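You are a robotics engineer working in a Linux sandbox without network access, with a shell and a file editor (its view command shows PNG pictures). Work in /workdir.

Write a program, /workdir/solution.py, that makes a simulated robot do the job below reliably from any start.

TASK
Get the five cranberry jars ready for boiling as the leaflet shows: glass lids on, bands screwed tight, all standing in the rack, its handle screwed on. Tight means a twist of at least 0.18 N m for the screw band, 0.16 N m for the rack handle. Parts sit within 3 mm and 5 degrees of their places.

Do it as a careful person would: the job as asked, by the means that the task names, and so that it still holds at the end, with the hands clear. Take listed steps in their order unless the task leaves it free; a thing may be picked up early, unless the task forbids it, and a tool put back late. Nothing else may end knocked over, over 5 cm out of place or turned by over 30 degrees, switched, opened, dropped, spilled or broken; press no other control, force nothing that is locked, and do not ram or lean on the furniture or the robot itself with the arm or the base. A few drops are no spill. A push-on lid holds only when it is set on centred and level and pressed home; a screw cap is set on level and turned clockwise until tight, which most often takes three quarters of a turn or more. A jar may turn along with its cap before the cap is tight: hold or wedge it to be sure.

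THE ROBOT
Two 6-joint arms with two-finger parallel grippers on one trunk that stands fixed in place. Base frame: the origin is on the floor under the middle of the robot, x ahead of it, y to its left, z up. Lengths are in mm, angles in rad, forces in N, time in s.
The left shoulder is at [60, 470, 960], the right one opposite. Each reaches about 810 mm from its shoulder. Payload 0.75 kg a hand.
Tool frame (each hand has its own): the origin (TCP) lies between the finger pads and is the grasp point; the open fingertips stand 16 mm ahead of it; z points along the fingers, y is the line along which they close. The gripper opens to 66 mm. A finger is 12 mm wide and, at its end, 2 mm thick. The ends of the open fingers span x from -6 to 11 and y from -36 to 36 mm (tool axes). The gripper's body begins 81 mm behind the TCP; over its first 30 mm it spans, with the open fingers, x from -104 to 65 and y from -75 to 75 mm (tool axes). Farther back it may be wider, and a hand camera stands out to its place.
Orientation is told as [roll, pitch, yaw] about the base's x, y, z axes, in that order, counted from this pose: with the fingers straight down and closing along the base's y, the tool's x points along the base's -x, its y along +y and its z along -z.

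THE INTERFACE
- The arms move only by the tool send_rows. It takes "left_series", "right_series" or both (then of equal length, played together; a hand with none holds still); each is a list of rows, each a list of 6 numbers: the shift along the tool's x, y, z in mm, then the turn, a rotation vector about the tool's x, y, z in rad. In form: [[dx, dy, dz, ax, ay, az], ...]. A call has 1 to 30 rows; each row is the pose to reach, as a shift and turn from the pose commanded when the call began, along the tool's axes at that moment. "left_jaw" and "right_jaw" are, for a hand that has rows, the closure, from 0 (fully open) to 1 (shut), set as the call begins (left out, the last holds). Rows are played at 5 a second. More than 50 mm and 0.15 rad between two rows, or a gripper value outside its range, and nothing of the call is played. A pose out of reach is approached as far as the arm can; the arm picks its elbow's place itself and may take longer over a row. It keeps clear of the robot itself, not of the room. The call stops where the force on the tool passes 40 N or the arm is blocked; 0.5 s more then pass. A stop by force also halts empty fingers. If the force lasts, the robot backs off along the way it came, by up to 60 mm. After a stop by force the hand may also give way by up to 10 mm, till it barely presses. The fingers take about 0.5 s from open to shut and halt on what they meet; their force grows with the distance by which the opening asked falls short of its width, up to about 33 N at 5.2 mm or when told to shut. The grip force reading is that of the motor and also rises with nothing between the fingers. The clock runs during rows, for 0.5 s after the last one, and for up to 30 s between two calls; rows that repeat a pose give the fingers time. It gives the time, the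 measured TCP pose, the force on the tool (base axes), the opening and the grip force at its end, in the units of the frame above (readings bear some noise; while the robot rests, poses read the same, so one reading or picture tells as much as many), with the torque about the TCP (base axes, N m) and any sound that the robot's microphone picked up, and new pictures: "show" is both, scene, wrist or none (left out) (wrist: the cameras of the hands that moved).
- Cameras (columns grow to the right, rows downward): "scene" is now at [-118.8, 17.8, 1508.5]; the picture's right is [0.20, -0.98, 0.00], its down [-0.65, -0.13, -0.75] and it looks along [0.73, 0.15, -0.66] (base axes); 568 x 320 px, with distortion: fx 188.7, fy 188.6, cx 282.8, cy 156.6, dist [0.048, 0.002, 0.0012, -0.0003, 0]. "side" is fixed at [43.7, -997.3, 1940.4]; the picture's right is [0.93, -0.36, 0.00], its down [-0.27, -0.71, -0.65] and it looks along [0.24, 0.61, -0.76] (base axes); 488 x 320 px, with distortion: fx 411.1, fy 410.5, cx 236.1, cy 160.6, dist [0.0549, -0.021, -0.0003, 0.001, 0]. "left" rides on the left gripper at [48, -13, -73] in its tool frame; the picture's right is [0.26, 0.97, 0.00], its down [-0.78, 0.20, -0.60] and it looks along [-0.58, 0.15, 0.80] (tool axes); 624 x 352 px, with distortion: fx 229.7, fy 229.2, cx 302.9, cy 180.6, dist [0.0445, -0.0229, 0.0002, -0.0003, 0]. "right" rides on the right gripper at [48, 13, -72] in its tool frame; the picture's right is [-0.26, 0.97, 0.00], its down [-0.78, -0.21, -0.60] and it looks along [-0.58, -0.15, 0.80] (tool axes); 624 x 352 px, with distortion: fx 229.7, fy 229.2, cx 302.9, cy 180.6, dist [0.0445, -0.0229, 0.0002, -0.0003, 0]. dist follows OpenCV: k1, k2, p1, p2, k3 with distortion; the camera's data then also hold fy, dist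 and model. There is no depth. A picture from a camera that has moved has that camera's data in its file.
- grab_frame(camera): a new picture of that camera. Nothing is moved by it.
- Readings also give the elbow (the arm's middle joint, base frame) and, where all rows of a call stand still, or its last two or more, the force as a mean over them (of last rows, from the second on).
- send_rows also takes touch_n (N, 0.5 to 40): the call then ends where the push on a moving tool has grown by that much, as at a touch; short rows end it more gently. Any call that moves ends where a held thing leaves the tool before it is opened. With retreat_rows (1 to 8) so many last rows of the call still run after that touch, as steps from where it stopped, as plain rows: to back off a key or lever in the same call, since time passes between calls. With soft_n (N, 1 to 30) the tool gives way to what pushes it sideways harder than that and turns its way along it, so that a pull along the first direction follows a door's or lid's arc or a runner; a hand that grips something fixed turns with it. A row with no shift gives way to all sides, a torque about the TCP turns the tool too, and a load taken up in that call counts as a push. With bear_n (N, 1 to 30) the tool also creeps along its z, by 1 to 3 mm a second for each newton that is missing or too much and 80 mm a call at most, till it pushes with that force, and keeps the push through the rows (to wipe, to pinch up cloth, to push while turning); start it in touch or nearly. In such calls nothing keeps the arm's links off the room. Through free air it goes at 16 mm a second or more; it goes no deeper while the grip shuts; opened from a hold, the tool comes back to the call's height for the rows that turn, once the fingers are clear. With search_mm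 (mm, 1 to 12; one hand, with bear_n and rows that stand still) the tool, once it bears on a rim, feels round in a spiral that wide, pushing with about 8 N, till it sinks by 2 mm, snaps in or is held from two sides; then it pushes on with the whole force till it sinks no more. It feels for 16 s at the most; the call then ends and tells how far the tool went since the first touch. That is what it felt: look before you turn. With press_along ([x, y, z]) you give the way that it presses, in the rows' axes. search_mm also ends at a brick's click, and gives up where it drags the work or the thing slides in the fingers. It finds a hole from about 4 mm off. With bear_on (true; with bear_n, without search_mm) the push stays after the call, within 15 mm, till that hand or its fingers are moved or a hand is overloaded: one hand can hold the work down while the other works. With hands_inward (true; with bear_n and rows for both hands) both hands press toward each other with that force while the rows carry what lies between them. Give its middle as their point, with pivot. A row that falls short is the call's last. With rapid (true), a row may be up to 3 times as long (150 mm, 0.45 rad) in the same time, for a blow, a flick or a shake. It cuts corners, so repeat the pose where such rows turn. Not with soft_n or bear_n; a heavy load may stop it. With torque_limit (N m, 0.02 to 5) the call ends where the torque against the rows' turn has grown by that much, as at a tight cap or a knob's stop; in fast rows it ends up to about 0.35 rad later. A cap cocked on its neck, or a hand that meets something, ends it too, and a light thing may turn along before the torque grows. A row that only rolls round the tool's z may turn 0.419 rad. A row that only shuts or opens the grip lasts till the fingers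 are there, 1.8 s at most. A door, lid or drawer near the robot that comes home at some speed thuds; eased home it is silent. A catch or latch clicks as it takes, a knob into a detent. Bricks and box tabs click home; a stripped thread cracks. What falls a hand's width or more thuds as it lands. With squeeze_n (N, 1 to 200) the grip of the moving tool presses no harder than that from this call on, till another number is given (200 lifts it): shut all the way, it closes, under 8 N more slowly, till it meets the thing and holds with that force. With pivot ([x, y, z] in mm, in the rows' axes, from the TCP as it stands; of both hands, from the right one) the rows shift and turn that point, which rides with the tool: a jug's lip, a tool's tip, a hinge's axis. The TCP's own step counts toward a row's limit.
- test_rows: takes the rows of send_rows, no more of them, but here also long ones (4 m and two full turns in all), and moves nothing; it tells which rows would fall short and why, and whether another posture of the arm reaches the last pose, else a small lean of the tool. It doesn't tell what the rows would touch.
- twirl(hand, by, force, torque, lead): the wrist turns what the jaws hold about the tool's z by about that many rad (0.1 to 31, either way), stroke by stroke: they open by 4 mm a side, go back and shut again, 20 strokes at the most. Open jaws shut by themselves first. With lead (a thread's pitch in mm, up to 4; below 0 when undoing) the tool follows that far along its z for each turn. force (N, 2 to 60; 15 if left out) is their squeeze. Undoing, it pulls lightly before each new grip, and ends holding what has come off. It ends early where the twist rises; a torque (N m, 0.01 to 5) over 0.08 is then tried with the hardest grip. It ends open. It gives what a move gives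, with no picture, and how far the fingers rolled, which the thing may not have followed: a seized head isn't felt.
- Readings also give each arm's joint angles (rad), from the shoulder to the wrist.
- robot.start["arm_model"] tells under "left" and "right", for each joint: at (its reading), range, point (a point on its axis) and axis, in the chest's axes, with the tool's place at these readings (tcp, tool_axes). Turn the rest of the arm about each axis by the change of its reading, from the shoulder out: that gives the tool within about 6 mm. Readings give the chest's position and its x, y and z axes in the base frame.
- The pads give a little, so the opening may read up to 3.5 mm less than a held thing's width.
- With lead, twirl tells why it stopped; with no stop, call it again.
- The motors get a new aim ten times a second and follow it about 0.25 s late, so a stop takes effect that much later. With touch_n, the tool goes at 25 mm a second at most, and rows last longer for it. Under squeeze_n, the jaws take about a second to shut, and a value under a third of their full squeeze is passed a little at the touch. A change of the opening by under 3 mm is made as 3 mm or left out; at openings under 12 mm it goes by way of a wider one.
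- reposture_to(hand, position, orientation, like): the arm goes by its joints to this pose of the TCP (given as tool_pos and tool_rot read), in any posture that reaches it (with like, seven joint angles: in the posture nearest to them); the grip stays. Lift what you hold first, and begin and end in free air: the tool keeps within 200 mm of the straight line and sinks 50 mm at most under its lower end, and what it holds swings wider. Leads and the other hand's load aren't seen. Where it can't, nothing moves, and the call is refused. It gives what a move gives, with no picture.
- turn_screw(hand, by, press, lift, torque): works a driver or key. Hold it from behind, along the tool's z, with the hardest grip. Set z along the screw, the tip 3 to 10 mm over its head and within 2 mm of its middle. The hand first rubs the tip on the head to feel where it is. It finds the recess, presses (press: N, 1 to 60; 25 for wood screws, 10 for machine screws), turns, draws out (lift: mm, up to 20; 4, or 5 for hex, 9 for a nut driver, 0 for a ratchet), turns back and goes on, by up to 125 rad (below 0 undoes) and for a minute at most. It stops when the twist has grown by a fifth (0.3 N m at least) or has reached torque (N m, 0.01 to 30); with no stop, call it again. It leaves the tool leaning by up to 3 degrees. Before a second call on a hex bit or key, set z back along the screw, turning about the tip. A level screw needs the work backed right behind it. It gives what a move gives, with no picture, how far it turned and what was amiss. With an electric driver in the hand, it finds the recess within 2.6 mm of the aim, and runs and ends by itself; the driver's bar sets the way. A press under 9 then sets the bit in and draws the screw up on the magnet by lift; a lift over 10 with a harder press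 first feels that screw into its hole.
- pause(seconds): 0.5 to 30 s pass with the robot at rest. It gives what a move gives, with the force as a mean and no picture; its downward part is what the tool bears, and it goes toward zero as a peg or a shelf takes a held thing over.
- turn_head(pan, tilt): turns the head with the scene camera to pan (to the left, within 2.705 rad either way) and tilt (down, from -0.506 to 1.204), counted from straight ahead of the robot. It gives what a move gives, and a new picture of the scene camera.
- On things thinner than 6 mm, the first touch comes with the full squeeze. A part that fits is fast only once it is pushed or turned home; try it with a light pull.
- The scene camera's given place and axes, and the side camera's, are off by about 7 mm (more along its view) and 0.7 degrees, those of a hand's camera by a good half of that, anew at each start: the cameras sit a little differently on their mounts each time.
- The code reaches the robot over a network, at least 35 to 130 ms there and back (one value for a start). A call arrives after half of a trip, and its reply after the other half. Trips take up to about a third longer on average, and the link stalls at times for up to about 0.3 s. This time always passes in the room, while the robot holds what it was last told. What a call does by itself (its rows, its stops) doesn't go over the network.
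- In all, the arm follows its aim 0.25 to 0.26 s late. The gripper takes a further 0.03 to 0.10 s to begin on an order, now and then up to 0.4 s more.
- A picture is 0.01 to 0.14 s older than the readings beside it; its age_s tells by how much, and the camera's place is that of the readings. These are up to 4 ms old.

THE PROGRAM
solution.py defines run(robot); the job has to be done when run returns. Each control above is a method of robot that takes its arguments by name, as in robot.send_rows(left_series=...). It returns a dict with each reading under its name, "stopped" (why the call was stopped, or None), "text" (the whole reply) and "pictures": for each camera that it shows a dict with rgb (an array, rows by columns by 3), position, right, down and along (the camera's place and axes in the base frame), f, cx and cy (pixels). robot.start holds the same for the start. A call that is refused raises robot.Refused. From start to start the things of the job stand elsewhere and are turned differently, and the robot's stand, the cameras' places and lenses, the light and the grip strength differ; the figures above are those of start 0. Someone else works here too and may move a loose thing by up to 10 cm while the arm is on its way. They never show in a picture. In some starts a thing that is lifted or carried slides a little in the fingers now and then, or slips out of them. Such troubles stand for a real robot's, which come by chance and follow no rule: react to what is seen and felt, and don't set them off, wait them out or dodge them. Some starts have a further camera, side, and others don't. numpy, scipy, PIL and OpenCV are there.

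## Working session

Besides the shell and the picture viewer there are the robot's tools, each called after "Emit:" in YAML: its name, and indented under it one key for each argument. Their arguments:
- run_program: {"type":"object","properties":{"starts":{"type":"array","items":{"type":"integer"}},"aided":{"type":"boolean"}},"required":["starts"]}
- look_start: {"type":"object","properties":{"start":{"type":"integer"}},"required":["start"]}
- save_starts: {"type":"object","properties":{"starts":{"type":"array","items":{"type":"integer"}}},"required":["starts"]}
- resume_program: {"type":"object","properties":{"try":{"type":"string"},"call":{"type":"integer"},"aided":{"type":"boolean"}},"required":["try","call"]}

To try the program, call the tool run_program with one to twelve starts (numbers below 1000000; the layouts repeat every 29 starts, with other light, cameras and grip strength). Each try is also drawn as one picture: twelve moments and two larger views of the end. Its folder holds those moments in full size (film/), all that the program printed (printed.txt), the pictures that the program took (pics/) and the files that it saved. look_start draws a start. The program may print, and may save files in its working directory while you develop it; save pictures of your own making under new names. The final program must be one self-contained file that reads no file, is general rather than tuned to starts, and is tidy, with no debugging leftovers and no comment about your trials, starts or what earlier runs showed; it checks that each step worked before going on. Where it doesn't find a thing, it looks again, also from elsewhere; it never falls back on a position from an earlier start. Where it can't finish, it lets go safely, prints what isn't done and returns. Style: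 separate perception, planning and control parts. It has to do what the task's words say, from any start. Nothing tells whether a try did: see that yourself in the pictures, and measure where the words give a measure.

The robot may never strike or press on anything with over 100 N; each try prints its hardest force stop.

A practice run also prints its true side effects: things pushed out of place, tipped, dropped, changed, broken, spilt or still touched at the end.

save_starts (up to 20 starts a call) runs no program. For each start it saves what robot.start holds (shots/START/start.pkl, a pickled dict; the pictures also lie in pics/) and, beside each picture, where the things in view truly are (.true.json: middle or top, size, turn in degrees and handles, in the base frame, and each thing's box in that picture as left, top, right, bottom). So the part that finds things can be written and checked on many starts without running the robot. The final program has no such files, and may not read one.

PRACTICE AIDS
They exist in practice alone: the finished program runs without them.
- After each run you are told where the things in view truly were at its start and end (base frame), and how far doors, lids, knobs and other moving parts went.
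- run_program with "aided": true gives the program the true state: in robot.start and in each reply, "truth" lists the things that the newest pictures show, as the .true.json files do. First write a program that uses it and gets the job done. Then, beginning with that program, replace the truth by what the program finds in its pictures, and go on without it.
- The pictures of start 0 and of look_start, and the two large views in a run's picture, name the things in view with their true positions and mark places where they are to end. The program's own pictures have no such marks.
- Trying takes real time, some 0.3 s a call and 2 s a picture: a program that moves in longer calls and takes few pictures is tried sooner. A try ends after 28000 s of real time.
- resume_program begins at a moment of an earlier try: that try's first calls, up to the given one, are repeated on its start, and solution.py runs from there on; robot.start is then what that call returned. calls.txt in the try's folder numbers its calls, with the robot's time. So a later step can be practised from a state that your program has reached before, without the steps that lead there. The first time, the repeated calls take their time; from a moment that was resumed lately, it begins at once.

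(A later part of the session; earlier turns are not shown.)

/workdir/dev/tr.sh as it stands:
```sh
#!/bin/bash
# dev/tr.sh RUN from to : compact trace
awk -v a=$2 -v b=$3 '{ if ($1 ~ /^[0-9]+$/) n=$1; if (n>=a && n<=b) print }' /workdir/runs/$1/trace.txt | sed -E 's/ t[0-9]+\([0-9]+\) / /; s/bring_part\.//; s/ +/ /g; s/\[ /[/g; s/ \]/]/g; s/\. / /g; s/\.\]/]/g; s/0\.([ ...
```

Emit:
run_program:
  starts: [87,91,92,93,94,95,96,97]

```text
start 87: the program ran to its end; ended at 888 s after 472 calls; force stops 0; side effects: wash shorts was pushed out of place; picture: runs/021_start87/film.png
truly, at the start (base frame, mm): preserving rack middle [563.0, 93.0, 756.0], turned -86.0 degrees; cranberry jar middle [623.0, 375.0, 785.0], turned -90.0 degrees; glass sealing lid middle [623.0, -89.0, 757.0], turned -90.0 degrees; cranberry jar middle [623.0, 289.0, 785.0], turned -90.0 degrees; glass sealing lid middle [623.0, -175.0, 757.0], turned -90.0 degrees; cranberry jar middle [535.0, 461.0, 785.0], turned -90.0 degrees; glass sealing lid middle [623.0, -261.0, 757.0], turned -90.0 degrees; cranberry jar middle [535.0, 375.0, 785.0], turned -90.0 degrees; glass sealing lid middle [547.0, -131.0, 757.0], turned -156.0 degrees; cranberry jar middle [535.0, 289.0, 785.0], turned -90.0 degrees; glass sealing lid middle [517.0, -243.0, 757.0], turned 75.0 degrees; screw band middle [435.0, 423.0, 761.0], turned 34.0 degrees; screw band middle [447.0, 289.0, 761.0], turned -90.0 degrees; screw band middle [447.0, -89.0, 761.0], turned -90.0 degrees; screw band middle [447.0, -175.0, 761.0], turned -90.0 degrees; screw band middle [447.0, -261.0, 761.0], turned -90.0 degrees
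truly, at the end (base frame, mm): preserving rack middle [314.0, 9.0, 756.0], turned -85.0 degrees; cranberry jar middle [385.0, 14.0, 783.0], turned -167.0 degrees; glass sealing lid middle [251.0, 46.0, 817.0], turned 121.0 degrees; cranberry jar middle [340.0, -57.0, 783.0], turned 99.0 degrees; glass sealing lid middle [384.0, 14.0, 817.0], turned -145.0 degrees; cranberry jar middle [330.0, 78.0, 783.0], turned 95.0 degrees; cranberry jar middle [252.0, 47.0, 783.0], turned 130.0 degrees; glass sealing lid middle [259.0, -39.0, 817.0], turned -146.0 degrees; cranberry jar middle [260.0, -39.0, 783.0], turned -141.0 degrees; glass sealing lid middle [341.0, -57.0, 817.0], turned -40.0 degrees; screw band middle [385.0, 14.0, 816.0], turned -123.0 degrees; screw band middle [330.0, 78.0, 816.0], turned -2.0 degrees; screw band middle [260.0, -39.0, 816.0], turned 176.0 degrees; screw band middle [340.0, -57.0, 816.0], turned 47.0 degrees; screw band middle [252.0, 47.0, 816.0], turned 110.0 degrees; rack handle middle [314.0, 9.0, 817.0], turned -129.0 degrees
Once more, as the lid slipped out of the fingers
Once more, as the lid slipped out of the fingers
Done: five closed jars stand in the rack, and its handle is on.

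start 91: the program ran to its end; ended at 866 s after 463 calls; force stops 0; side effects: none; picture: runs/021_start91/film.png
truly, at the start (base frame, mm): preserving rack middle [577.0, 102.0, 756.0], turned -90.0 degrees; cranberry jar middle [623.0, 375.0, 785.0], turned -90.0 degrees; glass sealing lid middle [623.0, -89.0, 757.0], turned -90.0 degrees; cranberry jar middle [623.0, 289.0, 785.0], turned -90.0 degrees; glass sealing lid middle [543.0, -243.0, 757.0], turned 9.0 degrees; cranberry jar middle [535.0, 461.0, 785.0], turned -90.0 degrees; glass sealing lid middle [640.0, -230.0, 757.0], turned -15.0 degrees; cranberry jar middle [542.0, 390.0, 785.0], turned 96.0 degrees; glass sealing lid middle [535.0, -89.0, 757.0], turned -90.0 degrees; cranberry jar middle [535.0, 289.0, 785.0], turned -90.0 degrees; glass sealing lid middle [535.0, -175.0, 757.0], turned -90.0 degrees; screw band middle [442.0, 437.0, 761.0], turned -51.0 degrees; screw band middle [447.0, 289.0, 761.0], turned -90.0 degrees; screw band middle [447.0, -89.0, 761.0], turned -90.0 degrees; screw band middle [447.0, -175.0, 761.0], turned -90.0 degrees; screw band middle [447.0, -261.0, 761.0], turned -90.0 degrees
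truly, at the end (base frame, mm): preserving rack middle [307.0, 5.0, 756.0], turned -80.0 degrees; cranberry jar middle [377.0, 18.0, 783.0], turned 106.0 degrees; glass sealing lid middle [243.0, 36.0, 817.0], turned -118.0 degrees; cranberry jar middle [243.0, 36.0, 783.0], turned -120.0 degrees; glass sealing lid middle [377.0, 18.0, 817.0], turned 2.0 degrees; cranberry jar middle [315.0, 76.0, 783.0], turned -112.0 degrees; glass sealing lid middle [316.0, 76.0, 817.0], turned 13.0 degrees; cranberry jar middle [341.0, -58.0, 783.0], turned -52.0 degrees; glass sealing lid middle [258.0, -47.0, 817.0], turned -72.0 degrees; cranberry jar middle [258.0, -47.0, 783.0], turned -149.0 degrees; glass sealing lid middle [342.0, -58.0, 817.0], turned 140.0 degrees; screw band middle [377.0, 18.0, 816.0], turned 123.0 degrees; screw band middle [315.0, 76.0, 816.0], turned 124.0 degrees; screw band middle [258.0, -47.0, 816.0], turned -176.0 degrees; screw band middle [341.0, -58.0, 816.0], turned 48.0 degrees; screw band middle [243.0, 36.0, 816.0], turned -151.0 degrees
Done: five closed jars stand in the rack, and its handle is on.

start 92: the program ran to its end; ended at 941 s after 475 calls; force stops 0; side effects: none; picture: runs/021_start92/film.png
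truly, at the start (base frame, mm): preserving rack middle [568.0, 104.0, 756.0], turned -89.0 degrees; cranberry jar middle [639.0, 362.0, 785.0], turned -2.0 degrees; glass sealing lid middle [623.0, -89.0, 757.0], turned -90.0 degrees; cranberry jar middle [623.0, 289.0, 785.0], turned -90.0 degrees; glass sealing lid middle [619.0, -257.0, 757.0], turned -153.0 degrees; cranberry jar middle [508.0, 461.0, 785.0], turned -88.0 degrees; glass sealing lid middle [541.0, -250.0, 757.0], turned 96.0 degrees; cranberry jar middle [535.0, 375.0, 785.0], turned -90.0 degrees; glass sealing lid middle [535.0, -89.0, 757.0], turned -90.0 degrees; cranberry jar middle [535.0, 289.0, 785.0], turned -90.0 degrees; glass sealing lid middle [594.0, -166.0, 757.0], turned 157.0 degrees; screw band middle [447.0, 375.0, 761.0], turned -90.0 degrees; screw band middle [447.0, 289.0, 761.0], turned -90.0 degrees; screw band middle [438.0, -85.0, 761.0], turned 58.0 degrees; screw band middle [463.0, -187.0, 761.0], turned -94.0 degrees; screw band middle [447.0, -261.0, 761.0], turned -90.0 degrees
truly, at the end (base frame, mm): preserving rack middle [316.0, 6.0, 756.0], turned -81.0 degrees; cranberry jar middle [387.0, 16.0, 783.0], turned -78.0 degrees; glass sealing lid middle [348.0, -58.0, 817.0], turned -144.0 degrees; cranberry jar middle [252.0, 39.0, 783.0], turned 103.0 degrees; glass sealing lid middle [326.0, 77.0, 817.0], turned -111.0 degrees; cranberry jar middle [327.0, 77.0, 783.0], turned -118.0 degrees; glass sealing lid middle [387.0, 17.0, 817.0], turned 108.0 degrees; cranberry jar middle [349.0, -59.0, 783.0], turned -144.0 degrees; glass sealing lid middle [265.0, -45.0, 817.0], turned -79.0 degrees; cranberry jar middle [266.0, -46.0, 783.0], turned -138.0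 degrees; glass sealing lid middle [252.0, 39.0, 817.0], turned 44.0 degrees; screw band middle [387.0, 16.0, 816.0], turned 111.0 degrees; screw band middle [327.0, 77.0, 816.0], turned 140.0 degrees; screw band middle [266.0, -46.0, 816.0], turned -31.0 degrees; screw band middle [349.0, -59.0, 816.0], turned 179.0 degrees; screw band middle [252.0, 39.0, 816.0], turned 50.0 degrees
Once more, as the lid is not where it was
Done: five closed jars stand in the rack, and its handle is on.

start 93: the program ran to its end; ended at 948 s after 463 calls; force stops 0; side effects: none; picture: runs/021_start93/film.png
truly, at the start (base frame, mm): preserving rack middle [567.0, 74.0, 756.0], turned -92.0 degrees; cranberry jar middle [623.0, 375.0, 785.0], turned -90.0 degrees; glass sealing lid middle [623.0, -89.0, 757.0], turned -90.0 degrees; cranberry jar middle [623.0, 289.0, 785.0], turned -90.0 degrees; glass sealing lid middle [623.0, -175.0, 757.0], turned -90.0 degrees; cranberry jar middle [535.0, 461.0, 785.0], turned -90.0 degrees; glass sealing lid middle [544.0, -256.0, 757.0], turned 119.0 degrees; cranberry jar middle [535.0, 375.0, 785.0], turned -90.0 degrees; glass sealing lid middle [535.0, -89.0, 757.0], turned -90.0 degrees; cranberry jar middle [535.0, 289.0, 785.0], turned -90.0 degrees; glass sealing lid middle [468.0, -188.0, 757.0], turned -9.0 degrees; screw band middle [282.0, 391.0, 755.0], turned -50.0 degrees; screw band middle [447.0, 289.0, 761.0], turned -90.0 degrees; screw band middle [447.0, -89.0, 761.0], turned -90.0 degrees; screw band middle [635.0, -259.0, 761.0], turned 10.0 degrees; screw band middle [447.0, -261.0, 761.0], turned -90.0 degrees
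truly, at the end (base frame, mm): preserving rack middle [301.0, 6.0, 756.0], turned -79.0 degrees; cranberry jar middle [370.0, 21.0, 783.0], turned -1.0 degrees; glass sealing lid middle [238.0, 36.0, 817.0], turned 137.0 degrees; cranberry jar middle [237.0, 36.0, 783.0], turned 96.0 degrees; glass sealing lid middle [309.0, 76.0, 817.0], turned -91.0 degrees; cranberry jar middle [309.0, 76.0, 783.0], turned -159.0 degrees; glass sealing lid middle [370.0, 21.0, 817.0], turned 12.0 degrees; cranberry jar middle [337.0, -58.0, 783.0], turned -157.0 degrees; glass sealing lid middle [254.0, -45.0, 817.0], turned -75.0 degrees; cranberry jar middle [254.0, -46.0, 783.0], turned -136.0 degrees; glass sealing lid middle [336.0, -58.0, 817.0], turned 5.0 degrees; screw band middle [370.0, 21.0, 816.0], turned 34.0 degrees; screw band middle [309.0, 76.0, 816.0], turned 116.0 degrees; screw band middle [254.0, -46.0, 816.0], turned -176.0 degrees; screw band middle [237.0, 36.0, 816.0], turned -133.0 degrees; screw band middle [337.0, -58.0, 816.0], turned -165.0 degrees
Once more, as the fingers did not get round the thing
Once more, as the fingers did not get round the thing
Once more, as the fingers did not get round the thing
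Once more, as the band is not seen to have gone down its thread
Done: five closed jars stand in the rack, and its handle is on.

start 94: the program ran to its end; ended at 865 s after 450 calls; force stops 0; side effects: none; picture: runs/021_start94/film.png
truly, at the start (base frame, mm): preserving rack middle [555.0, 74.0, 756.0], turned -89.0 degrees; cranberry jar middle [623.0, 325.0, 785.0], turned -90.0 degrees; glass sealing lid middle [623.0, -139.0, 757.0], turned -90.0 degrees; cranberry jar middle [623.0, 239.0, 785.0], turned -90.0 degrees; glass sealing lid middle [622.0, -240.0, 757.0], turned -19.0 degrees; cranberry jar middle [572.0, 394.0, 785.0], turned 96.0 degrees; glass sealing lid middle [532.0, -303.0, 757.0], turned -44.0 degrees; cranberry jar middle [535.0, 325.0, 785.0], turned -90.0 degrees; glass sealing lid middle [535.0, -139.0, 757.0], turned -90.0 degrees; cranberry jar middle [535.0, 239.0, 785.0], turned -90.0 degrees; glass sealing lid middle [535.0, -225.0, 757.0], turned -90.0 degrees; screw band middle [447.0, 325.0, 761.0], turned -90.0 degrees; screw band middle [447.0, 239.0, 761.0], turned -90.0 degrees; screw band middle [447.0, -139.0, 761.0], turned -90.0 degrees; screw band middle [447.0, -225.0, 761.0], turned -90.0 degrees; screw band middle [447.0, -311.0, 761.0], turned -90.0 degrees
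truly, at the end (base frame, mm): preserving rack middle [309.0, 5.0, 756.0], turned -84.0 degrees; cranberry jar middle [378.0, 13.0, 783.0], turned -163.0 degrees; glass sealing lid middle [246.0, 41.0, 817.0], turned 94.0 degrees; cranberry jar middle [247.0, 41.0, 783.0], turned 101.0 degrees; glass sealing lid middle [323.0, 75.0, 817.0], turned -16.0 degrees; cranberry jar middle [323.0, 75.0, 783.0], turned 38.0 degrees; glass sealing lid middle [378.0, 13.0, 817.0], turned -41.0 degrees; cranberry jar middle [338.0, -62.0, 783.0], turned -165.0 degrees; glass sealing lid middle [255.0, -43.0, 817.0], turned -99.0 degrees; cranberry jar middle [256.0, -43.0, 783.0], turned -165.0 degrees; glass sealing lid middle [338.0, -61.0, 817.0], turned -71.0 degrees; screw band middle [323.0, 75.0, 816.0], turned 71.0 degrees; screw band middle [247.0, 41.0, 816.0], turned -11.0 degrees; screw band middle [256.0, -43.0, 816.0], turned 155.0 degrees; screw band middle [338.0, -62.0, 816.0], turned -169.0 degrees; screw band middle [378.0, 13.0, 816.0], turned 175.0 degrees
Done: five closed jars stand in the rack, and its handle is on.

start 95: the program ran to its end; ended at 872 s after 438 calls; force stops 0; side effects: none; picture: runs/021_start95/film.png
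truly, at the start (base frame, mm): preserving rack middle [534.0, 102.0, 756.0], turned -82.0 degrees; cranberry jar middle [635.0, 362.0, 785.0], turned -104.0 degrees; glass sealing lid middle [622.0, -75.0, 757.0], turned -86.0 degrees; cranberry jar middle [623.0, 289.0, 785.0], turned -90.0 degrees; glass sealing lid middle [628.0, -161.0, 757.0], turned -86.0 degrees; cranberry jar middle [535.0, 461.0, 785.0], turned -90.0 degrees; glass sealing lid middle [577.0, -259.0, 757.0], turned 127.0 degrees; cranberry jar middle [463.0, 373.0, 785.0], turned 9.0 degrees; glass sealing lid middle [529.0, -87.0, 757.0], turned -178.0 degrees; cranberry jar middle [535.0, 289.0, 785.0], turned -90.0 degrees; glass sealing lid middle [540.0, -167.0, 757.0], turned -86.0 degrees; screw band middle [433.0, 467.0, 761.0], turned 126.0 degrees; screw band middle [447.0, 289.0, 761.0], turned -90.0 degrees; screw band middle [447.0, -87.0, 761.0], turned -86.0 degrees; screw band middle [452.0, -173.0, 761.0], turned -86.0 degrees; screw band middle [459.0, -245.0, 761.0], turned -173.0 degrees
truly, at the end (base frame, mm): preserving rack middle [299.0, 1.0, 756.0], turned -89.0 degrees; cranberry jar middle [369.0, 2.0, 783.0], turned 177.0 degrees; glass sealing lid middle [241.0, 42.0, 817.0], turned -116.0 degrees; cranberry jar middle [241.0, 42.0, 783.0], turned 140.0 degrees; glass sealing lid middle [368.0, 3.0, 817.0], turned -130.0 degrees; cranberry jar middle [320.0, 68.0, 783.0], turned 96.0 degrees; glass sealing lid middle [321.0, 67.0, 817.0], turned 25.0 degrees; cranberry jar middle [322.0, -66.0, 783.0], turned -82.0 degrees; glass sealing lid middle [244.0, -41.0, 817.0], turned 169.0 degrees; cranberry jar middle [243.0, -42.0, 783.0], turned -179.0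 degrees; glass sealing lid middle [321.0, -67.0, 817.0], turned -108.0 degrees; screw band middle [369.0, 2.0, 816.0], turned -31.0 degrees; screw band middle [320.0, 68.0, 816.0], turned -3.0 degrees; screw band middle [243.0, -42.0, 816.0], turned 157.0 degrees; screw band middle [322.0, -66.0, 816.0], turned 137.0 degrees; screw band middle [241.0, 42.0, 816.0], turned 4.0 degrees
Done: five closed jars stand in the rack, and its handle is on.

start 96: the program ran to its end; ended at 1228 s after 548 calls; force stops 0; side effects: none; picture: runs/021_start96/film.png
truly, at the start (base frame, mm): preserving rack middle [570.0, 117.0, 756.0], turned -91.0 degrees; cranberry jar middle [623.0, 375.0, 785.0], turned -90.0 degrees; glass sealing lid middle [611.0, -78.0, 757.0], turned 84.0 degrees; cranberry jar middle [639.0, 299.0, 785.0], turned -111.0 degrees; glass sealing lid middle [623.0, -175.0, 757.0], turned -90.0 degrees; cranberry jar middle [475.0, 454.0, 785.0], turned -7.0 degrees; glass sealing lid middle [594.0, -246.0, 757.0], turned -123.0 degrees; cranberry jar middle [535.0, 375.0, 785.0], turned -90.0 degrees; glass sealing lid middle [535.0, -89.0, 757.0], turned -90.0 degrees; cranberry jar middle [535.0, 289.0, 785.0], turned -90.0 degrees; glass sealing lid middle [535.0, -175.0, 757.0], turned -90.0 degrees; screw band middle [447.0, 375.0, 761.0], turned -90.0 degrees; screw band middle [447.0, 289.0, 761.0], turned -90.0 degrees; screw band middle [447.0, -89.0, 761.0], turned -90.0 degrees; screw band middle [447.0, -175.0, 761.0], turned -90.0 degrees; screw band middle [490.0, -257.0, 761.0], turned 10.0 degrees
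truly, at the end (base frame, mm): preserving rack middle [300.0, 1.0, 756.0], turned -86.0 degrees; cranberry jar middle [370.0, 7.0, 783.0], turned -173.0 degrees; glass sealing lid middle [241.0, 39.0, 817.0], turned 38.0 degrees; cranberry jar middle [240.0, 39.0, 783.0], turned 98.0 degrees; glass sealing lid middle [370.0, 6.0, 817.0], turned -140.0 degrees; cranberry jar middle [316.0, 70.0, 783.0], turned -116.0 degrees; glass sealing lid middle [317.0, 70.0, 817.0], turned -163.0 degrees; cranberry jar middle [328.0, -65.0, 783.0], turned -168.0 degrees; glass sealing lid middle [247.0, -46.0, 817.0], turned -85.0 degrees; cranberry jar middle [246.0, -45.0, 783.0], turned -142.0 degrees; glass sealing lid middle [329.0, -66.0, 817.0], turned -94.0 degrees; screw band middle [316.0, 70.0, 816.0], turned 40.0 degrees; screw band middle [240.0, 39.0, 816.0], turned -10.0 degrees; screw band middle [246.0, -45.0, 816.0], turned 175.0 degrees; screw band middle [328.0, -65.0, 816.0], turned 161.0 degrees; screw band middle [370.0, 7.0, 816.0], turned -67.0 degrees
Once more, as the handle was not found
Once more, as the handle was not found
Once more, as the handle was not found
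Once more, as the handle is not where it was
Done: five closed jars stand in the rack, and its handle is on.

start 97: the program ran to its end; ended at 387 s after 191 calls; force stops 0; side effects: none; picture: runs/021_start97/film.png
truly, at the start (base frame, mm): preserving rack middle [572.0, 53.0, 756.0], turned -92.0 degrees; cranberry jar middle [627.0, 315.0, 785.0], turned -93.0 degrees; glass sealing lid middle [623.0, -139.0, 757.0], turned -90.0 degrees; cranberry jar middle [622.0, 229.0, 785.0], turned -93.0 degrees; glass sealing lid middle [623.0, -225.0, 757.0], turned -90.0 degrees; cranberry jar middle [544.0, 406.0, 785.0], turned -93.0 degrees; glass sealing lid middle [596.0, -299.0, 757.0], turned 44.0 degrees; cranberry jar middle [539.0, 320.0, 785.0], turned -93.0 degrees; glass sealing lid middle [544.0, -144.0, 757.0], turned -50.0 degrees; cranberry jar middle [534.0, 234.0, 785.0], turned -93.0 degrees; glass sealing lid middle [535.0, -225.0, 757.0], turned -90.0 degrees; screw band middle [451.0, 325.0, 761.0], turned -93.0 degrees; screw band middle [446.0, 239.0, 761.0], turned -93.0 degrees; screw band middle [447.0, -139.0, 761.0], turned -90.0 degrees; screw band middle [447.0, -225.0, 761.0], turned -90.0 degrees; screw band middle [466.0, -317.0, 761.0], turned -8.0 degrees
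truly, at the end (base frame, mm): preserving rack middle [299.0, 4.0, 756.0], turned -81.0 degrees; cranberry jar middle [311.0, 74.0, 783.0], turned -101.0 degrees; glass sealing lid middle [271.0, -2.0, 772.0], turned -92.0 degrees; cranberry jar middle [236.0, 35.0, 783.0], turned -162.0 degrees; glass sealing lid middle [623.0, -225.0, 757.0], turned -90.0 degrees; cranberry jar middle [369.0, 16.0, 783.0], turned -157.0 degrees; glass sealing lid middle [596.0, -299.0, 757.0], turned 44.0 degrees; cranberry jar middle [331.0, -60.0, 783.0], turned -110.0 degrees; glass sealing lid middle [247.0, -45.0, 817.0], turned -12.0 degrees; cranberry jar middle [248.0, -45.0, 783.0], turned -125.0 degrees; glass sealing lid middle [536.0, -307.0, 757.0], turned -86.0 degrees; screw band middle [451.0, 325.0, 761.0], turned -93.0 degrees; screw band middle [446.0, 239.0, 761.0], turned -93.0 degrees; screw band middle [447.0, -139.0, 761.0], turned -90.0 degrees; screw band middle [447.0, -225.0, 761.0], turned -90.0 degrees; screw band middle [466.0, -317.0, 761.0], turned -8.0 degrees
Once more, as the lid does not sit right
Once more, as the lid is not where it was
Once more, as the seat is not seen
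Once more, as the seat is not seen
Once more, as the seat is not seen
Once more, as the seat is not seen
Once more, as the lid slipped out of the fingers
Stopping, as the lid slipped out of the fingers
Not done: 5 lids to put on, 5 bands to put on, 5 bands to screw tight, 1 handle to screw on
```

```bash
cd /workdir
sh dev/tr.sh 021_start97 78 191 | cut -c1-175
```

```text
78 l fetch.pick_up.take.lower [548.4 404.5 788.8] z(-.011 .014) F [-1 0 3] Tz -.09 w 65.3 
 lower off [-0.6 0.5 -0.2]
79 l fetch.pick_up.take.grip [548.3 404.7 788.5] z(-.013 .015) F [-1 -0 4] Tz .04 w 53.1 
80 l insert.aim_at_well.look [371.3 13.1 827.3] z(-.011 .022) F [-5 7 -2] Tz .05 w 53.1 PIC 
 held jar [2.4 0 52.7] ax(.015 .000) m.00 -> jar [3.3 -0.5 51] ax(.013 .010) m.77 est [371.2 13 825.5]
 rack True rack [302.8 3.3 743.3] ax(.001 .001) m.54 yaw80.0 
81 l insert [374.6 13.3 807.4] z(.009 .014) F [1 -1 0] Tz -.03 w 53.1 
82 l insert.lower [373.1 14.1 791.7] z(-.001 .023) F [-1 2 -1] Tz .01 w 53.1 
 lower off [-0.8 1 -0.8]
83 l insert.lower [373.2 14.1 784.4] z(-.004 .026) F [-4 5 6] Tz .07 w 53.1 
 lower off [-0.8 1.2 3.9]
84 l let_go.grip [373.6 13.8 780.4] z(-.004 .024) F [-3 4 1] Tz .02 w 66.0 
85 l let_go [374.4 11.4 836.2] z(-.002 .022) F [1 0 -2] Tz .05 w 66.0 PIC 
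 part 4 jar [372.3 13.1 748.2] ax(.002 -.000) m.72 rel [-1.3 -0.1 0.9] 
STEP 85 bring_part 2
86 l take_arm.park [287.4 440.5 999.7] z(-.014 .005) F [1 -1 -2] Tz 0.0 w 66.0 
87 r fetch.look [549 -148.5 814.2] z(.027 .008) F [-9 -6 0] Tz .04 w 66.0 PIC 
 measure lid [546.8 -147.2 751] ax(.000 .000) m.99 
88 r fetch.pick_up.take.move [549.7 -147.1 767.5] z(.025 .014) F [0 0 1] Tz -.07 w 66.0 
89 r fetch.pick_up.take.lower [544.6 -148.4 757.4] z(-.001 .004) F [-8 -5 2] Tz -.05 w 66.0 
 lower off [-2.2 -1.2 -2.7]
90 r fetch.pick_up.take.lower [546.5 -145.9 759] z(.001 .012) F [-3 -2 1] Tz -.06 w 66.0 
 lower off [-0.3 1.3 -1.1]
91 r fetch.pick_up.take.grip [547.9 -146 758.9] z(.008 .011) F [-3 -2 1] Tz -.01 w 47.5 
92 r insert.aim_at_well.look [306.9 -65.8 869.3] z(.005 .017) F [4 7 -2] Tz -.01 w 46.9 PIC 
 held lid [5.4 0 23.1] ax(-.013 .000) m.00 -> lid [5 0.1 22.7] ax(.012 .001) m.67 est [306.3 -66.9 868.1]
 part 2 jar [251.2 -47 749.2] ax(.001 .001) m.59 rel [-0.2 -0.6 1.8] 
93 r insert [253.4 -46.2 831.1] z(-.006 -.009) F [1 1 1] Tz .03 w 46.9 
94 r insert.lower [251.1 -46.5 818.2] z(-.020 -.014) F [-1 -4 7] Tz -.05 w 46.9 
 lower off [-0.9 -0.7 2.3]
95 r let_go.grip [250.7 -46.9 815.4] z(-.023 -.019) F [-2 -2 1] Tz .01 w 65.7 
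96 r let_go [250.3 -45.3 867.2] z(-.025 -.014) F [0 0 -2] Tz -.03 w 65.7 PIC 
 part 2 lid [252 -45.2 806.7] ax(.011 .025) m.83 rel [0.6 1.1 -2.7] 
97 r check_part.look_for_rack.look [294.4 -14 959.7] z(.002 -.001) F [-4 -7 -2] Tz .11 w 65.7 PIC 
 rack True rack [302.9 2.9 744.5] ax(-.000 -.005) m.54 yaw81.0 
 part 2 None rel None 
!! Once more, as the lid does not sit right
98 r fetch.look [539 -229.2 807.3] z(-.002 -.002) F [1 -0 2] Tz .01 w 65.7 PIC 
 measure None 
99 r fetch.look [520.2 -236.6 921.5] z(.006 .003) F [0 1 -2] Tz -.08 w 65.7 PIC 
!! Once more, as the lid is not where it was
100 r fetch.look [609.8 -149 805.1] z(.299 .176) F [-7 -5 2] Tz .06 w 65.7 PIC 
 measure lid [625.4 -142.8 751] ax(.000 .000) m.88 
101 r fetch.pick_up.take.move [623.8 -142.3 764.9] z(.303 .170) F [-8 -5 2] Tz .04 w 65.7 
102 r fetch.pick_up.take.lower [625.7 -142.4 760.4] z(.306 .168) F [-8 -5 1] Tz 0.0 w 65.7 
 lower off [0.3 0.4 -0.6]
103 r fetch.pick_up.take.grip [628.4 -141.2 761.2] z(.318 .174) F [2 1 -0] Tz .01 w 47.9 
104 r set_aside [319.1 -210.1 786] z(.340 -.132) F [1 0 2] Tz .02 w 47.9 
105 r set_aside.move [317.9 -211 763.4] z(.333 -.140) F [1 -0 2] Tz -.01 w 47.9 
106 r set_aside.lower [317.7 -211.1 754.2] z(.334 -.141) F [-3 -2 6] Tz .03 w 47.9 
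 lower off [-0.3 0.8 1.5]
107 r set_aside.let_go.grip [316.8 -211.3 753] z(.330 -.142) F [-1 -1 2] Tz -.01 w 65.7 
108 r set_aside.let_go [302.2 -203.5 798.7] z(.330 -.146) F [-0 -1 -4] Tz -.01 w 65.7 PIC 
109 r fetch.look [314.1 -210.1 800.7] z(.001 -.004) F [-3 -2 1] Tz -.03 w 65.7 PIC 
 measure lid [317.4 -211.1 745] ax(.000 .000) m.99 
110 r fetch.pick_up.take.move [317.2 -210.4 759.5] z(.000 .000) F [0 -0 1] Tz 0.0 w 65.7 
111 r fetch.pick_up.take.lower [317.4 -212.1 753.4] z(-.000 -.003) F [-0 0 1] Tz -.04 w 65.7 
 lower off [-0 -1.1 -0.6]
112 r fetch.pick_up.take.grip [317.7 -212.2 753.1] z(.001 -.002) F [-1 0 5] Tz -.04 w 47.5 
113 r insert.aim_at_well.look [307.2 -71 867.9] z(.007 .010) F [-3 -4 -0] Tz -.05 w 47.5 PIC 
 held lid [3.3 0 23.3] ax(-.010 .000) m.00 -> lid [3.4 0 22.9] ax(.027 .003) m.88 est [307.2 -70.8 866.6]
 part 2 None rel None 
114 r insert.aim_at_well.look_for_rack.look [296.7 -14.1 957.3] z(-.002 -.002) F [-3 -7 -2] Tz .06 w 47.5 PIC 
 rack True rack [303.2 2.3 743.6] ax(-.002 -.003) m.53 yaw81.0 
 part 2 None rel None 
115 r insert.aim_at_well.look [307.4 -64.4 868.1] z(-.017 -.025) F [3 6 -1] Tz -.09 w 47.5 PIC 
 held lid [3.4 0 22.9] ax(.027 .003) m.88 -> lid [3.4 -0 22.9] ax(.028 .004) m.70 est [307.5 -64.3 866.8]
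 part 2 None rel None 
116 r insert.aim_at_well.look_for_rack.look [294.8 -14.9 957.7] z(-.001 .001) F [-3 -7 -2] Tz .04 w 47.5 PIC 
 rack True rack [303.3 2.3 743.6] ax(-.001 -.003) m.53 yaw81.0 
 part 2 None rel None 
117 r insert.aim_at_well.look [307.4 -67.2 866.8] z(-.014 -.024) F [3 5 -2] Tz -.07 w 47.5 PIC 
 held lid [3.4 -0 22.9] ax(.028 .004) m.70 -> lid [3.7 -0.1 22.5] ax(.023 .004) m.75 est [307.4 -67.3 865.9]
 part 2 None rel None 
118 r insert.aim_at_well.look_for_rack.look [294.8 -13.7 960.8] z(.004 -.002) F [-3 -7 -2] Tz 0.0 w 47.5 PIC 
 rack True rack [303.5 2.5 743.6] ax(-.000 -.004) m.53 yaw80.9 
 part 2 None rel None 
119 r insert.aim_at_well.look [308.8 -63.2 866.8] z(-.015 -.020) F [3 6 -1] Tz -.04 w 47.5 PIC 
 held lid [3.7 -0.1 22.5] ax(.023 .004) m.75 -> lid [3.5 -0.1 22.8] ax(.028 .005) m.59 est [308.9 -63.2 865.6]
 part 2 None rel None 
120 r insert.aim_at_well.look_for_rack.look [296.7 -16.1 959.2] z(-.003 -.003) F [-4 -8 -2] Tz .07 w 47.5 PIC 
 rack True rack [303.3 2.4 743.8] ax(-.001 -.004) m.53 yaw81.0 
 part 2 None rel None 
!! Once more, as the seat is not seen
121 r free_hands.set_aside [313.6 -207.9 783.4] z(-.020 -.011) F [0 0 1] Tz 0.0 w 47.5 
122 r free_hands.set_aside.move [314.9 -209.4 760.4] z(-.019 -.013) F [-0 0 1] Tz 0.0 w 47.5 
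123 r free_hands.set_aside.lower [315.9 -210.5 753.3] z(-.017 -.019) F [-1 -2 8] Tz 0.1 w 47.5 
 lower off [1.1 -0.5 3.2]
124 r free_hands.set_aside.let_go.grip [314.6 -210.4 750.5] z(-.021 -.019) F [-0 0 1] Tz -.01 w 66.0 
125 r free_hands.set_aside.let_go [317.9 -208.8 802] z(-.019 -.019) F [-1 -0 -2] Tz -.06 w 66.0 PIC 
126 r fetch.look [317.8 -210.4 804.3] z(.006 -.000) F [3 4 -2] Tz .04 w 66.0 PIC 
 measure lid [316.3 -210 745] ax(.000 .000) m.99 
127 r fetch.pick_up.take.move [316 -211.9 758.1] z(.003 .000) F [1 -0 1] Tz 0.0 w 66.0 
128 r fetch.pick_up.take.lower [314.9 -209.9 752.6] z(-.000 .009) F [-0 -1 2] Tz -.03 w 66.0 
 lower off [-1.3 0.1 -1.4]
129 r fetch.pick_up.take.grip [315.4 -210.5 752.4] z(.002 .007) F [-0 -0 2] Tz .04 w 47.5 
130 r insert.aim_at_well.look [307.9 -68.3 864.7] z(-.003 .003) F [-2 -5 -0] Tz -.05 w 47.5 PIC 
 held lid [2.9 0 22.6] ax(-.003 .000) m.59 -> lid [3.7 0.1 21.8] ax(.014 -.001) m.72 est [307.8 -68.2 864.5]
 part 2 None rel None 
131 r insert.aim_at_well.look_for_rack.look [295.6 -13.5 958.4] z(-.001 .001) F [-3 -7 -2] Tz .07 w 47.5 PIC 
 rack True rack [303.4 2.3 743.6] ax(-.001 -.002) m.55 yaw81.0 
 part 2 None rel None 
132 r insert.aim_at_well.look [308.6 -66.5 866] z(-.008 -.012) F [3 6 -1] Tz -.06 w 47.5 PIC 
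 held lid [3.7 0.1 21.8] ax(.014 -.001) m.72 -> lid [3.8 0.1 21.8] ax(.013 -.002) m.70 est [308.5 -66.6 865.8]
 part 2 None rel None 
133 r insert.aim_at_well.look_for_rack.look [294.9 -15.7 958.9] z(.001 -.006) F [-3 -7 -2] Tz .03 w 47.5 PIC 
 rack True rack [303.2 2.4 743.3] ax(-.000 -.003) m.51 yaw81.0 
 part 2 None rel None 
134 r insert.aim_at_well.look [306.8 -66.2 868.4] z(-.007 -.011) F [3 6 -1] Tz -.04 w 47.5 PIC 
 held lid [3.8 0.1 21.8] ax(.013 -.002) m.70 -> lid [3.5 0.1 22.1] ax(.022 -.001) m.67 est [306.8 -66 867.9]
 part 2 None rel None 
135 r insert.aim_at_well.look_for_rack.look [294.5 -13.7 958.6] z(-.003 -.006) F [-3 -8 -2] Tz .01 w 47.5 PIC 
 rack True rack [303.2 2.3 743.5] ax(-.001 -.003) m.51 yaw80.9 
 part 2 None rel None 
136 r insert.aim_at_well.look [307.4 -65.7 867] z(-.005 -.013) F [3 7 -2] Tz -.06 w 47.5 PIC 
 held lid [3.5 0.1 22.1] ax(.022 -.001) m.67 -> lid [3.6 0.1 22.1] ax(.020 -.002) m.72 est [307.4 -65.6 866.5]
 part 2 None rel None 
137 r insert.aim_at_well.look_for_rack.look [296.3 -15.3 958.2] z(.002 -.004) F [-3 -7 -2] Tz .07 w 47.5 PIC 
 rack True rack [303.4 2.6 743.8] ax(-.000 -.003) m.52 yaw81.1 
 part 2 None rel None 
!! Once more, as the seat is not seen
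138 r free_hands.set_aside [314.2 -209.1 783.8] z(-.011 -.012) F [1 0 2] Tz .01 w 47.5 
139 r free_hands.set_aside.move [315.2 -208.3 760.5] z(-.007 -.012) F [-0 1 1] Tz -.05 w 47.5 
140 r free_hands.set_aside.lower [314.2 -209.7 752.4] z(-.013 -.017) F [-2 -1 8] Tz -.05 w 47.5 
 lower off [-0.9 0.2 3]
141 r free_hands.set_aside.let_go.grip [315 -209.9 750.1] z(-.007 -.016) F [1 1 2] Tz .01 w 66.0 
142 r free_hands.set_aside.let_go [314.4 -208.2 799.6] z(-.016 -.016) F [-0 -0 -2] Tz -.01 w 66.0 PIC 
143 r fetch.look [315 -208.1 803] z(-.000 .001) F [2 3 -1] Tz .03 w 66.0 PIC 
 measure lid [314.8 -209.2 745] ax(.000 .000) m.99 
144 r fetch.pick_up.take.move [315 -208.7 760.6] z(.002 .002) F [1 1 1] Tz .03 w 66.0 
145 r fetch.pick_up.take.lower [314.3 -210 754.5] z(.001 .000) F [-0 1 3] Tz .03 w 66.0 
 lower off [-0.5 -0.9 0.5]
146 r fetch.pick_up.take.grip [314.3 -210.7 754.3] z(-.000 -.003) F [-1 -1 3] Tz -.01 w 47.2 
147 r insert.aim_at_well.look [306.7 -67.6 865.8] z(-.002 -.006) F [-3 -5 0] Tz -.07 w 47.2 PIC 
 held lid [2.4 0 24.5] ax(.001 -.000) m.72 -> lid [3.8 -0.1 23.6] ax(.016 .000) m.79 est [306.7 -67.7 863.7]
 part 2 None rel None 
148 r insert.aim_at_well.look_for_rack.look [295.3 -15 959.7] z(-.004 -.001) F [-4 -8 -2] Tz .06 w 47.2 PIC 
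 rack True rack [303 2.5 743.7] ax(-.000 -.002) m.52 yaw81.1 
 part 2 None rel None 
149 r insert.aim_at_well.look [308.1 -66.5 869.1] z(-.004 -.012) F [3 3 -1] Tz -.04 w 47.2 PIC 
 held lid [3.8 -0.1 23.6] ax(.016 .000) m.79 -> lid [3.7 -0.1 23.7] ax(.016 -.000) m.77 est [308.2 -66.6 866.9]
 part 2 None rel None 
150 r insert.aim_at_well.look_for_rack.look [295.5 -14.6 959] z(.001 -.002) F [-3 -7 -2] Tz .02 w 47.2 PIC 
 rack True rack [303.3 2.2 743.7] ax(-.000 -.003) m.54 yaw81.1 
 part 2 None rel None 
151 r insert.aim_at_well.look [308.7 -68.1 868.9] z(-.008 -.013) F [4 6 -2] Tz -.06 w 47.2 PIC 
 held lid [3.7 -0.1 23.7] ax(.016 -.000) m.77 -> lid [3.6 -0.1 23.9] ax(.023 -.000) m.85 est [308.8 -68.1 866.6]
 part 2 None rel None 
152 r insert.aim_at_well.look_for_rack.look [294.3 -15.6 957.9] z(-.000 .002) F [-3 -7 -2] Tz .08 w 47.2 PIC 
 rack True rack [303.3 2.4 743.5] ax(-.001 -.004) m.52 yaw80.9 
 part 2 None rel None 
153 r insert.aim_at_well.look [308.4 -64.1 869.3] z(-.007 -.020) F [4 6 -1] Tz -.07 w 47.2 PIC 
 held lid [3.6 -0.1 23.9] ax(.023 -.000) m.85 -> lid [3.3 -0.1 24.4] ax(.032 .001) m.71 est [308.6 -63.9 866.5]
 part 2 None rel None 
154 r insert.aim_at_well.look_for_rack.look [294.8 -14 959.6] z(.000 -.005) F [-4 -7 -2] Tz .07 w 47.2 PIC 
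 rack True rack [303.5 2.3 743.7] ax(-.001 -.004) m.54 yaw80.9 
 part 2 None rel None 
!! Once more, as the seat is not seen
155 r free_hands.set_aside [314.1 -209.9 785.3] z(-.025 -.015) F [1 0 1] Tz -.01 w 47.2 
156 r free_hands.set_aside.move [314.4 -210.9 762.1] z(-.027 -.021) F [-0 -0 3] Tz -.05 w 47.2 
157 r free_hands.set_aside.lower [313.2 -210.8 754.3] z(-.030 -.026) F [-3 -4 11] Tz -.03 w 47.2 
 lower off [-1.6 -0.7 2.5]
158 r free_hands.set_aside.let_go.grip [313.9 -210.1 750.5] z(-.027 -.022) F [-1 -1 2] Tz -.01 w 66.0 
159 r free_hands.set_aside.let_go [315.2 -208.3 802] z(-.028 -.022) F [0 0 -3] Tz .02 w 66.0 PIC 
160 r fetch.look [315.3 -210.1 802.9] z(.003 -.002) F [3 3 -2] Tz .05 w 66.0 PIC 
 measure lid [314 -210.3 745] ax(.000 .000) m.99 
161 r fetch.pick_up.take.move [314.5 -209.7 759.3] z(.005 -.001) F [1 0 2] Tz .08 w 66.0 
162 r fetch.pick_up.take.lower [313 -210.9 752.8] z(-.000 -.006) F [1 -0 2] Tz .02 w 66.0 
 lower off [-1 -0.6 -1.2]
163 r fetch.pick_up.take.grip [312.9 -210.5 752.7] z(-.002 -.005) F [0 0 2] Tz -.06 w 47.5 
164 r insert.aim_at_well.look [305 -68.6 865.3] z(-.003 .001) F [-2 -3 -1] Tz -.04 w 47.5 PIC 
 held lid [2.9 0 22.9] ax(-.003 -.000) m.71 -> lid [3.9 0 22.1] ax(.016 .000) m.80 est [304.9 -68.8 864.8]
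 part 2 None rel None 
165 r insert.aim_at_well.look_for_rack.look [296.1 -13.8 958.5] z(-.001 -.001) F [-4 -8 -2] Tz .04 w 46.5 PIC 
 rack True rack [303.3 2.4 743.7] ax(-.001 -.003) m.53 yaw81.0 
 part 2 None rel None 
166 r insert.aim_at_well.look [306.7 -66.3 867.3] z(-.006 -.009) F [4 6 -1] Tz -.04 w 46.5 PIC 
 held lid [3.9 0 22.1] ax(.016 .000) m.80 -> lid [4.1 0 22.1] ax(.013 -.002) m.72 est [306.5 -66.7 866.7]
 part 2 None rel None 
167 r insert.aim_at_well.look_for_rack.look [294.5 -14.2 959.8] z(-.002 -.002) F [-3 -7 -3] Tz .03 w 46.5 PIC 
 rack True rack [303.2 2.7 743.9] ax(-.001 -.004) m.53 yaw81.0 
 part 2 None rel None 
168 r insert.aim_at_well.look [309.2 -66.3 868] z(-.005 -.012) F [3 6 -1] Tz -.05 w 46.5 PIC 
 held lid [4.1 0 22.1] ax(.013 -.002) m.72 -> lid [3.9 0 22.3] ax(.019 -.003) m.76 est [309.1 -66.6 867.3]
 part 2 None rel None 
169 r insert.aim_at_well.look_for_rack.look [294 -14.2 959.6] z(.001 -.004) F [-3 -7 -3] Tz .03 w 46.5 PIC 
 rack True rack [303.2 2.4 743.7] ax(-.001 -.003) m.50 yaw81.0 
 part 2 None rel None 
170 r insert.aim_at_well.look [307.5 -64.9 866.2] z(-.007 -.016) F [3 5 -1] Tz -.05 w 46.5 PIC 
 held lid [3.9 0 22.3] ax(.019 -.003) m.76 -> lid [3.8 0.1 22.6] ax(.024 -.004) m.72 est [307.4 -65 865.2]
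 part 2 None rel None 
171 r insert.aim_at_well.look_for_rack.look [296 -14.3 959.9] z(.001 -.004) F [-3 -5 -2] Tz .08 w 46.5 PIC 
 rack True rack [303.1 2.7 743.6] ax(-.001 -.004) m.51 yaw80.9 
 part 2 None rel None 
!! Once more, as the seat is not seen
172 r free_hands.set_aside [315.6 -208.3 782.3] z(-.008 -.015) F [1 1 2] Tz -.06 w 46.5 
173 r free_hands.set_aside.move [314.1 -211 759.5] z(-.020 -.026) F [-1 -0 1] Tz -.04 w 46.5 
174 r free_hands.set_aside.lower [315.3 -209.8 753.3] z(-.017 -.021) F [-4 -2 10] Tz -.08 w 46.5 
 lower off [-0.1 -0 3.3]
175 r free_hands.set_aside.let_go.grip [316.6 -208.6 751.3] z(-.011 -.015) F [0 1 1] Tz .02 w 65.3 
176 r free_hands.set_aside.let_go [318.6 -207.6 802.5] z(-.009 -.015) F [-0 -1 -2] Tz .05 w 65.3 PIC 
177 r fetch.look [315.9 -207.7 804] z(-.001 .005) F [3 3 -2] Tz .09 w 65.3 PIC 
 measure lid [315.6 -209.4 745] ax(.000 .000) m.98 
178 r fetch.pick_up.take.move [315.8 -208.8 758.7] z(-.001 .000) F [1 0 2] Tz -.01 w 65.3 
179 r fetch.pick_up.take.lower [316.6 -210.2 754.6] z(.002 -.005) F [0 1 2] Tz .03 w 65.3 
 lower off [1 -0.8 0.6]
180 r fetch.pick_up.take.grip [316.1 -209.2 754.5] z(-.002 .002) F [-0 2 6] Tz -.01 w 46.2 
181 r insert.aim_at_well.look [306.7 -68.1 867.5] z(-.002 .003) F [-3 -5 0] Tz -.03 w 46.2 PIC 
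 held lid [4.3 0 24.7] ax(-.004 .000) m.72 -> lid [4.9 -0 23.9] ax(.014 .001) m.70 est [306.1 -69.2 865.3]
 part 2 None rel None 
182 r insert.aim_at_well.look_for_rack.look [294.8 -15.5 960] z(-.001 -.007) F [-3 -7 -2] Tz .04 w 46.2 PIC 
 rack True rack [303.4 2.3 743.6] ax(.000 -.004) m.53 yaw81.0 
 part 2 None rel None 
183 r insert.aim_at_well.look [308.2 -64.5 868.2] z(-.008 -.013) F [3 6 -0] Tz -.05 w 46.2 PIC 
 held lid [4.9 -0 23.9] ax(.014 .001) m.70 -> lid [4.9 -0 23.9] ax(.017 .002) m.73 est [307.7 -65.7 865.9]
 part 2 None rel None 
184 r insert.aim_at_well.look_for_rack.look [295.8 -14.9 958.3] z(-.001 .001) F [-3 -8 -2] Tz .02 w 46.2 PIC 
 rack True rack [303.1 2.3 743.5] ax(-.000 -.002) m.55 yaw81.1 
 part 2 None rel None 
185 r insert.aim_at_well.look [308.7 -63.3 868.3] z(-.004 -.016) F [4 4 -2] Tz -.06 w 46.2 PIC 
 held lid [4.9 -0 23.9] ax(.017 .002) m.73 -> lid [4.8 0 24.3] ax(.020 .002) m.67 est [308.1 -64.3 865.7]
 part 2 None rel None 
186 r insert.aim_at_well.look_for_rack.look [295.1 -15.2 958.5] z(-.002 -.001) F [-4 -7 -2] Tz .01 w 46.2 PIC 
 rack True rack [303.3 2.4 743.7] ax(-.001 -.003) m.52 yaw81.0 
 part 2 None rel None 
187 r insert.aim_at_well.look [310.8 -65.1 870.2] z(-.008 -.013) F [3 6 -1] Tz -.06 w 46.2 PIC 
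 held lid [4.8 0 24.3] ax(.020 .002) m.67 -> lid [4.5 0 24.6] ax(.033 .004) m.78 est [310.3 -66 867.2]
 part 2 None rel None 
188 r insert.aim_at_well.look_for_rack.look [293.8 -15.5 960.6] z(-.003 -.003) F [-0 -1 -0] Tz .01 w 0.0 PIC STOP stopped in row 5 (right hand): the held thing left the tool; 
!! Once more, as the lid slipped out of the fingers
!! Stopping, as the lid slipped out of the fingers
189 r leave.grip [293.9 -15.6 960.6] z(-.003 -.003) F [0 -1 -0] Tz .08 w 66.0 
190 r leave.park [287 -440.2 1002.3] z(-.003 .013) F [4 1 2] Tz -.04 w 66.0 
191 l leave.grip [288.1 440.7 1003.1] z(-.004 .004) F [-1 0 -1] Tz -.02 w 66.0 
!! Not done: 5 lids to put on, 5 bands to put on, 5 bands to screw tight, 1 handle to screw on
```

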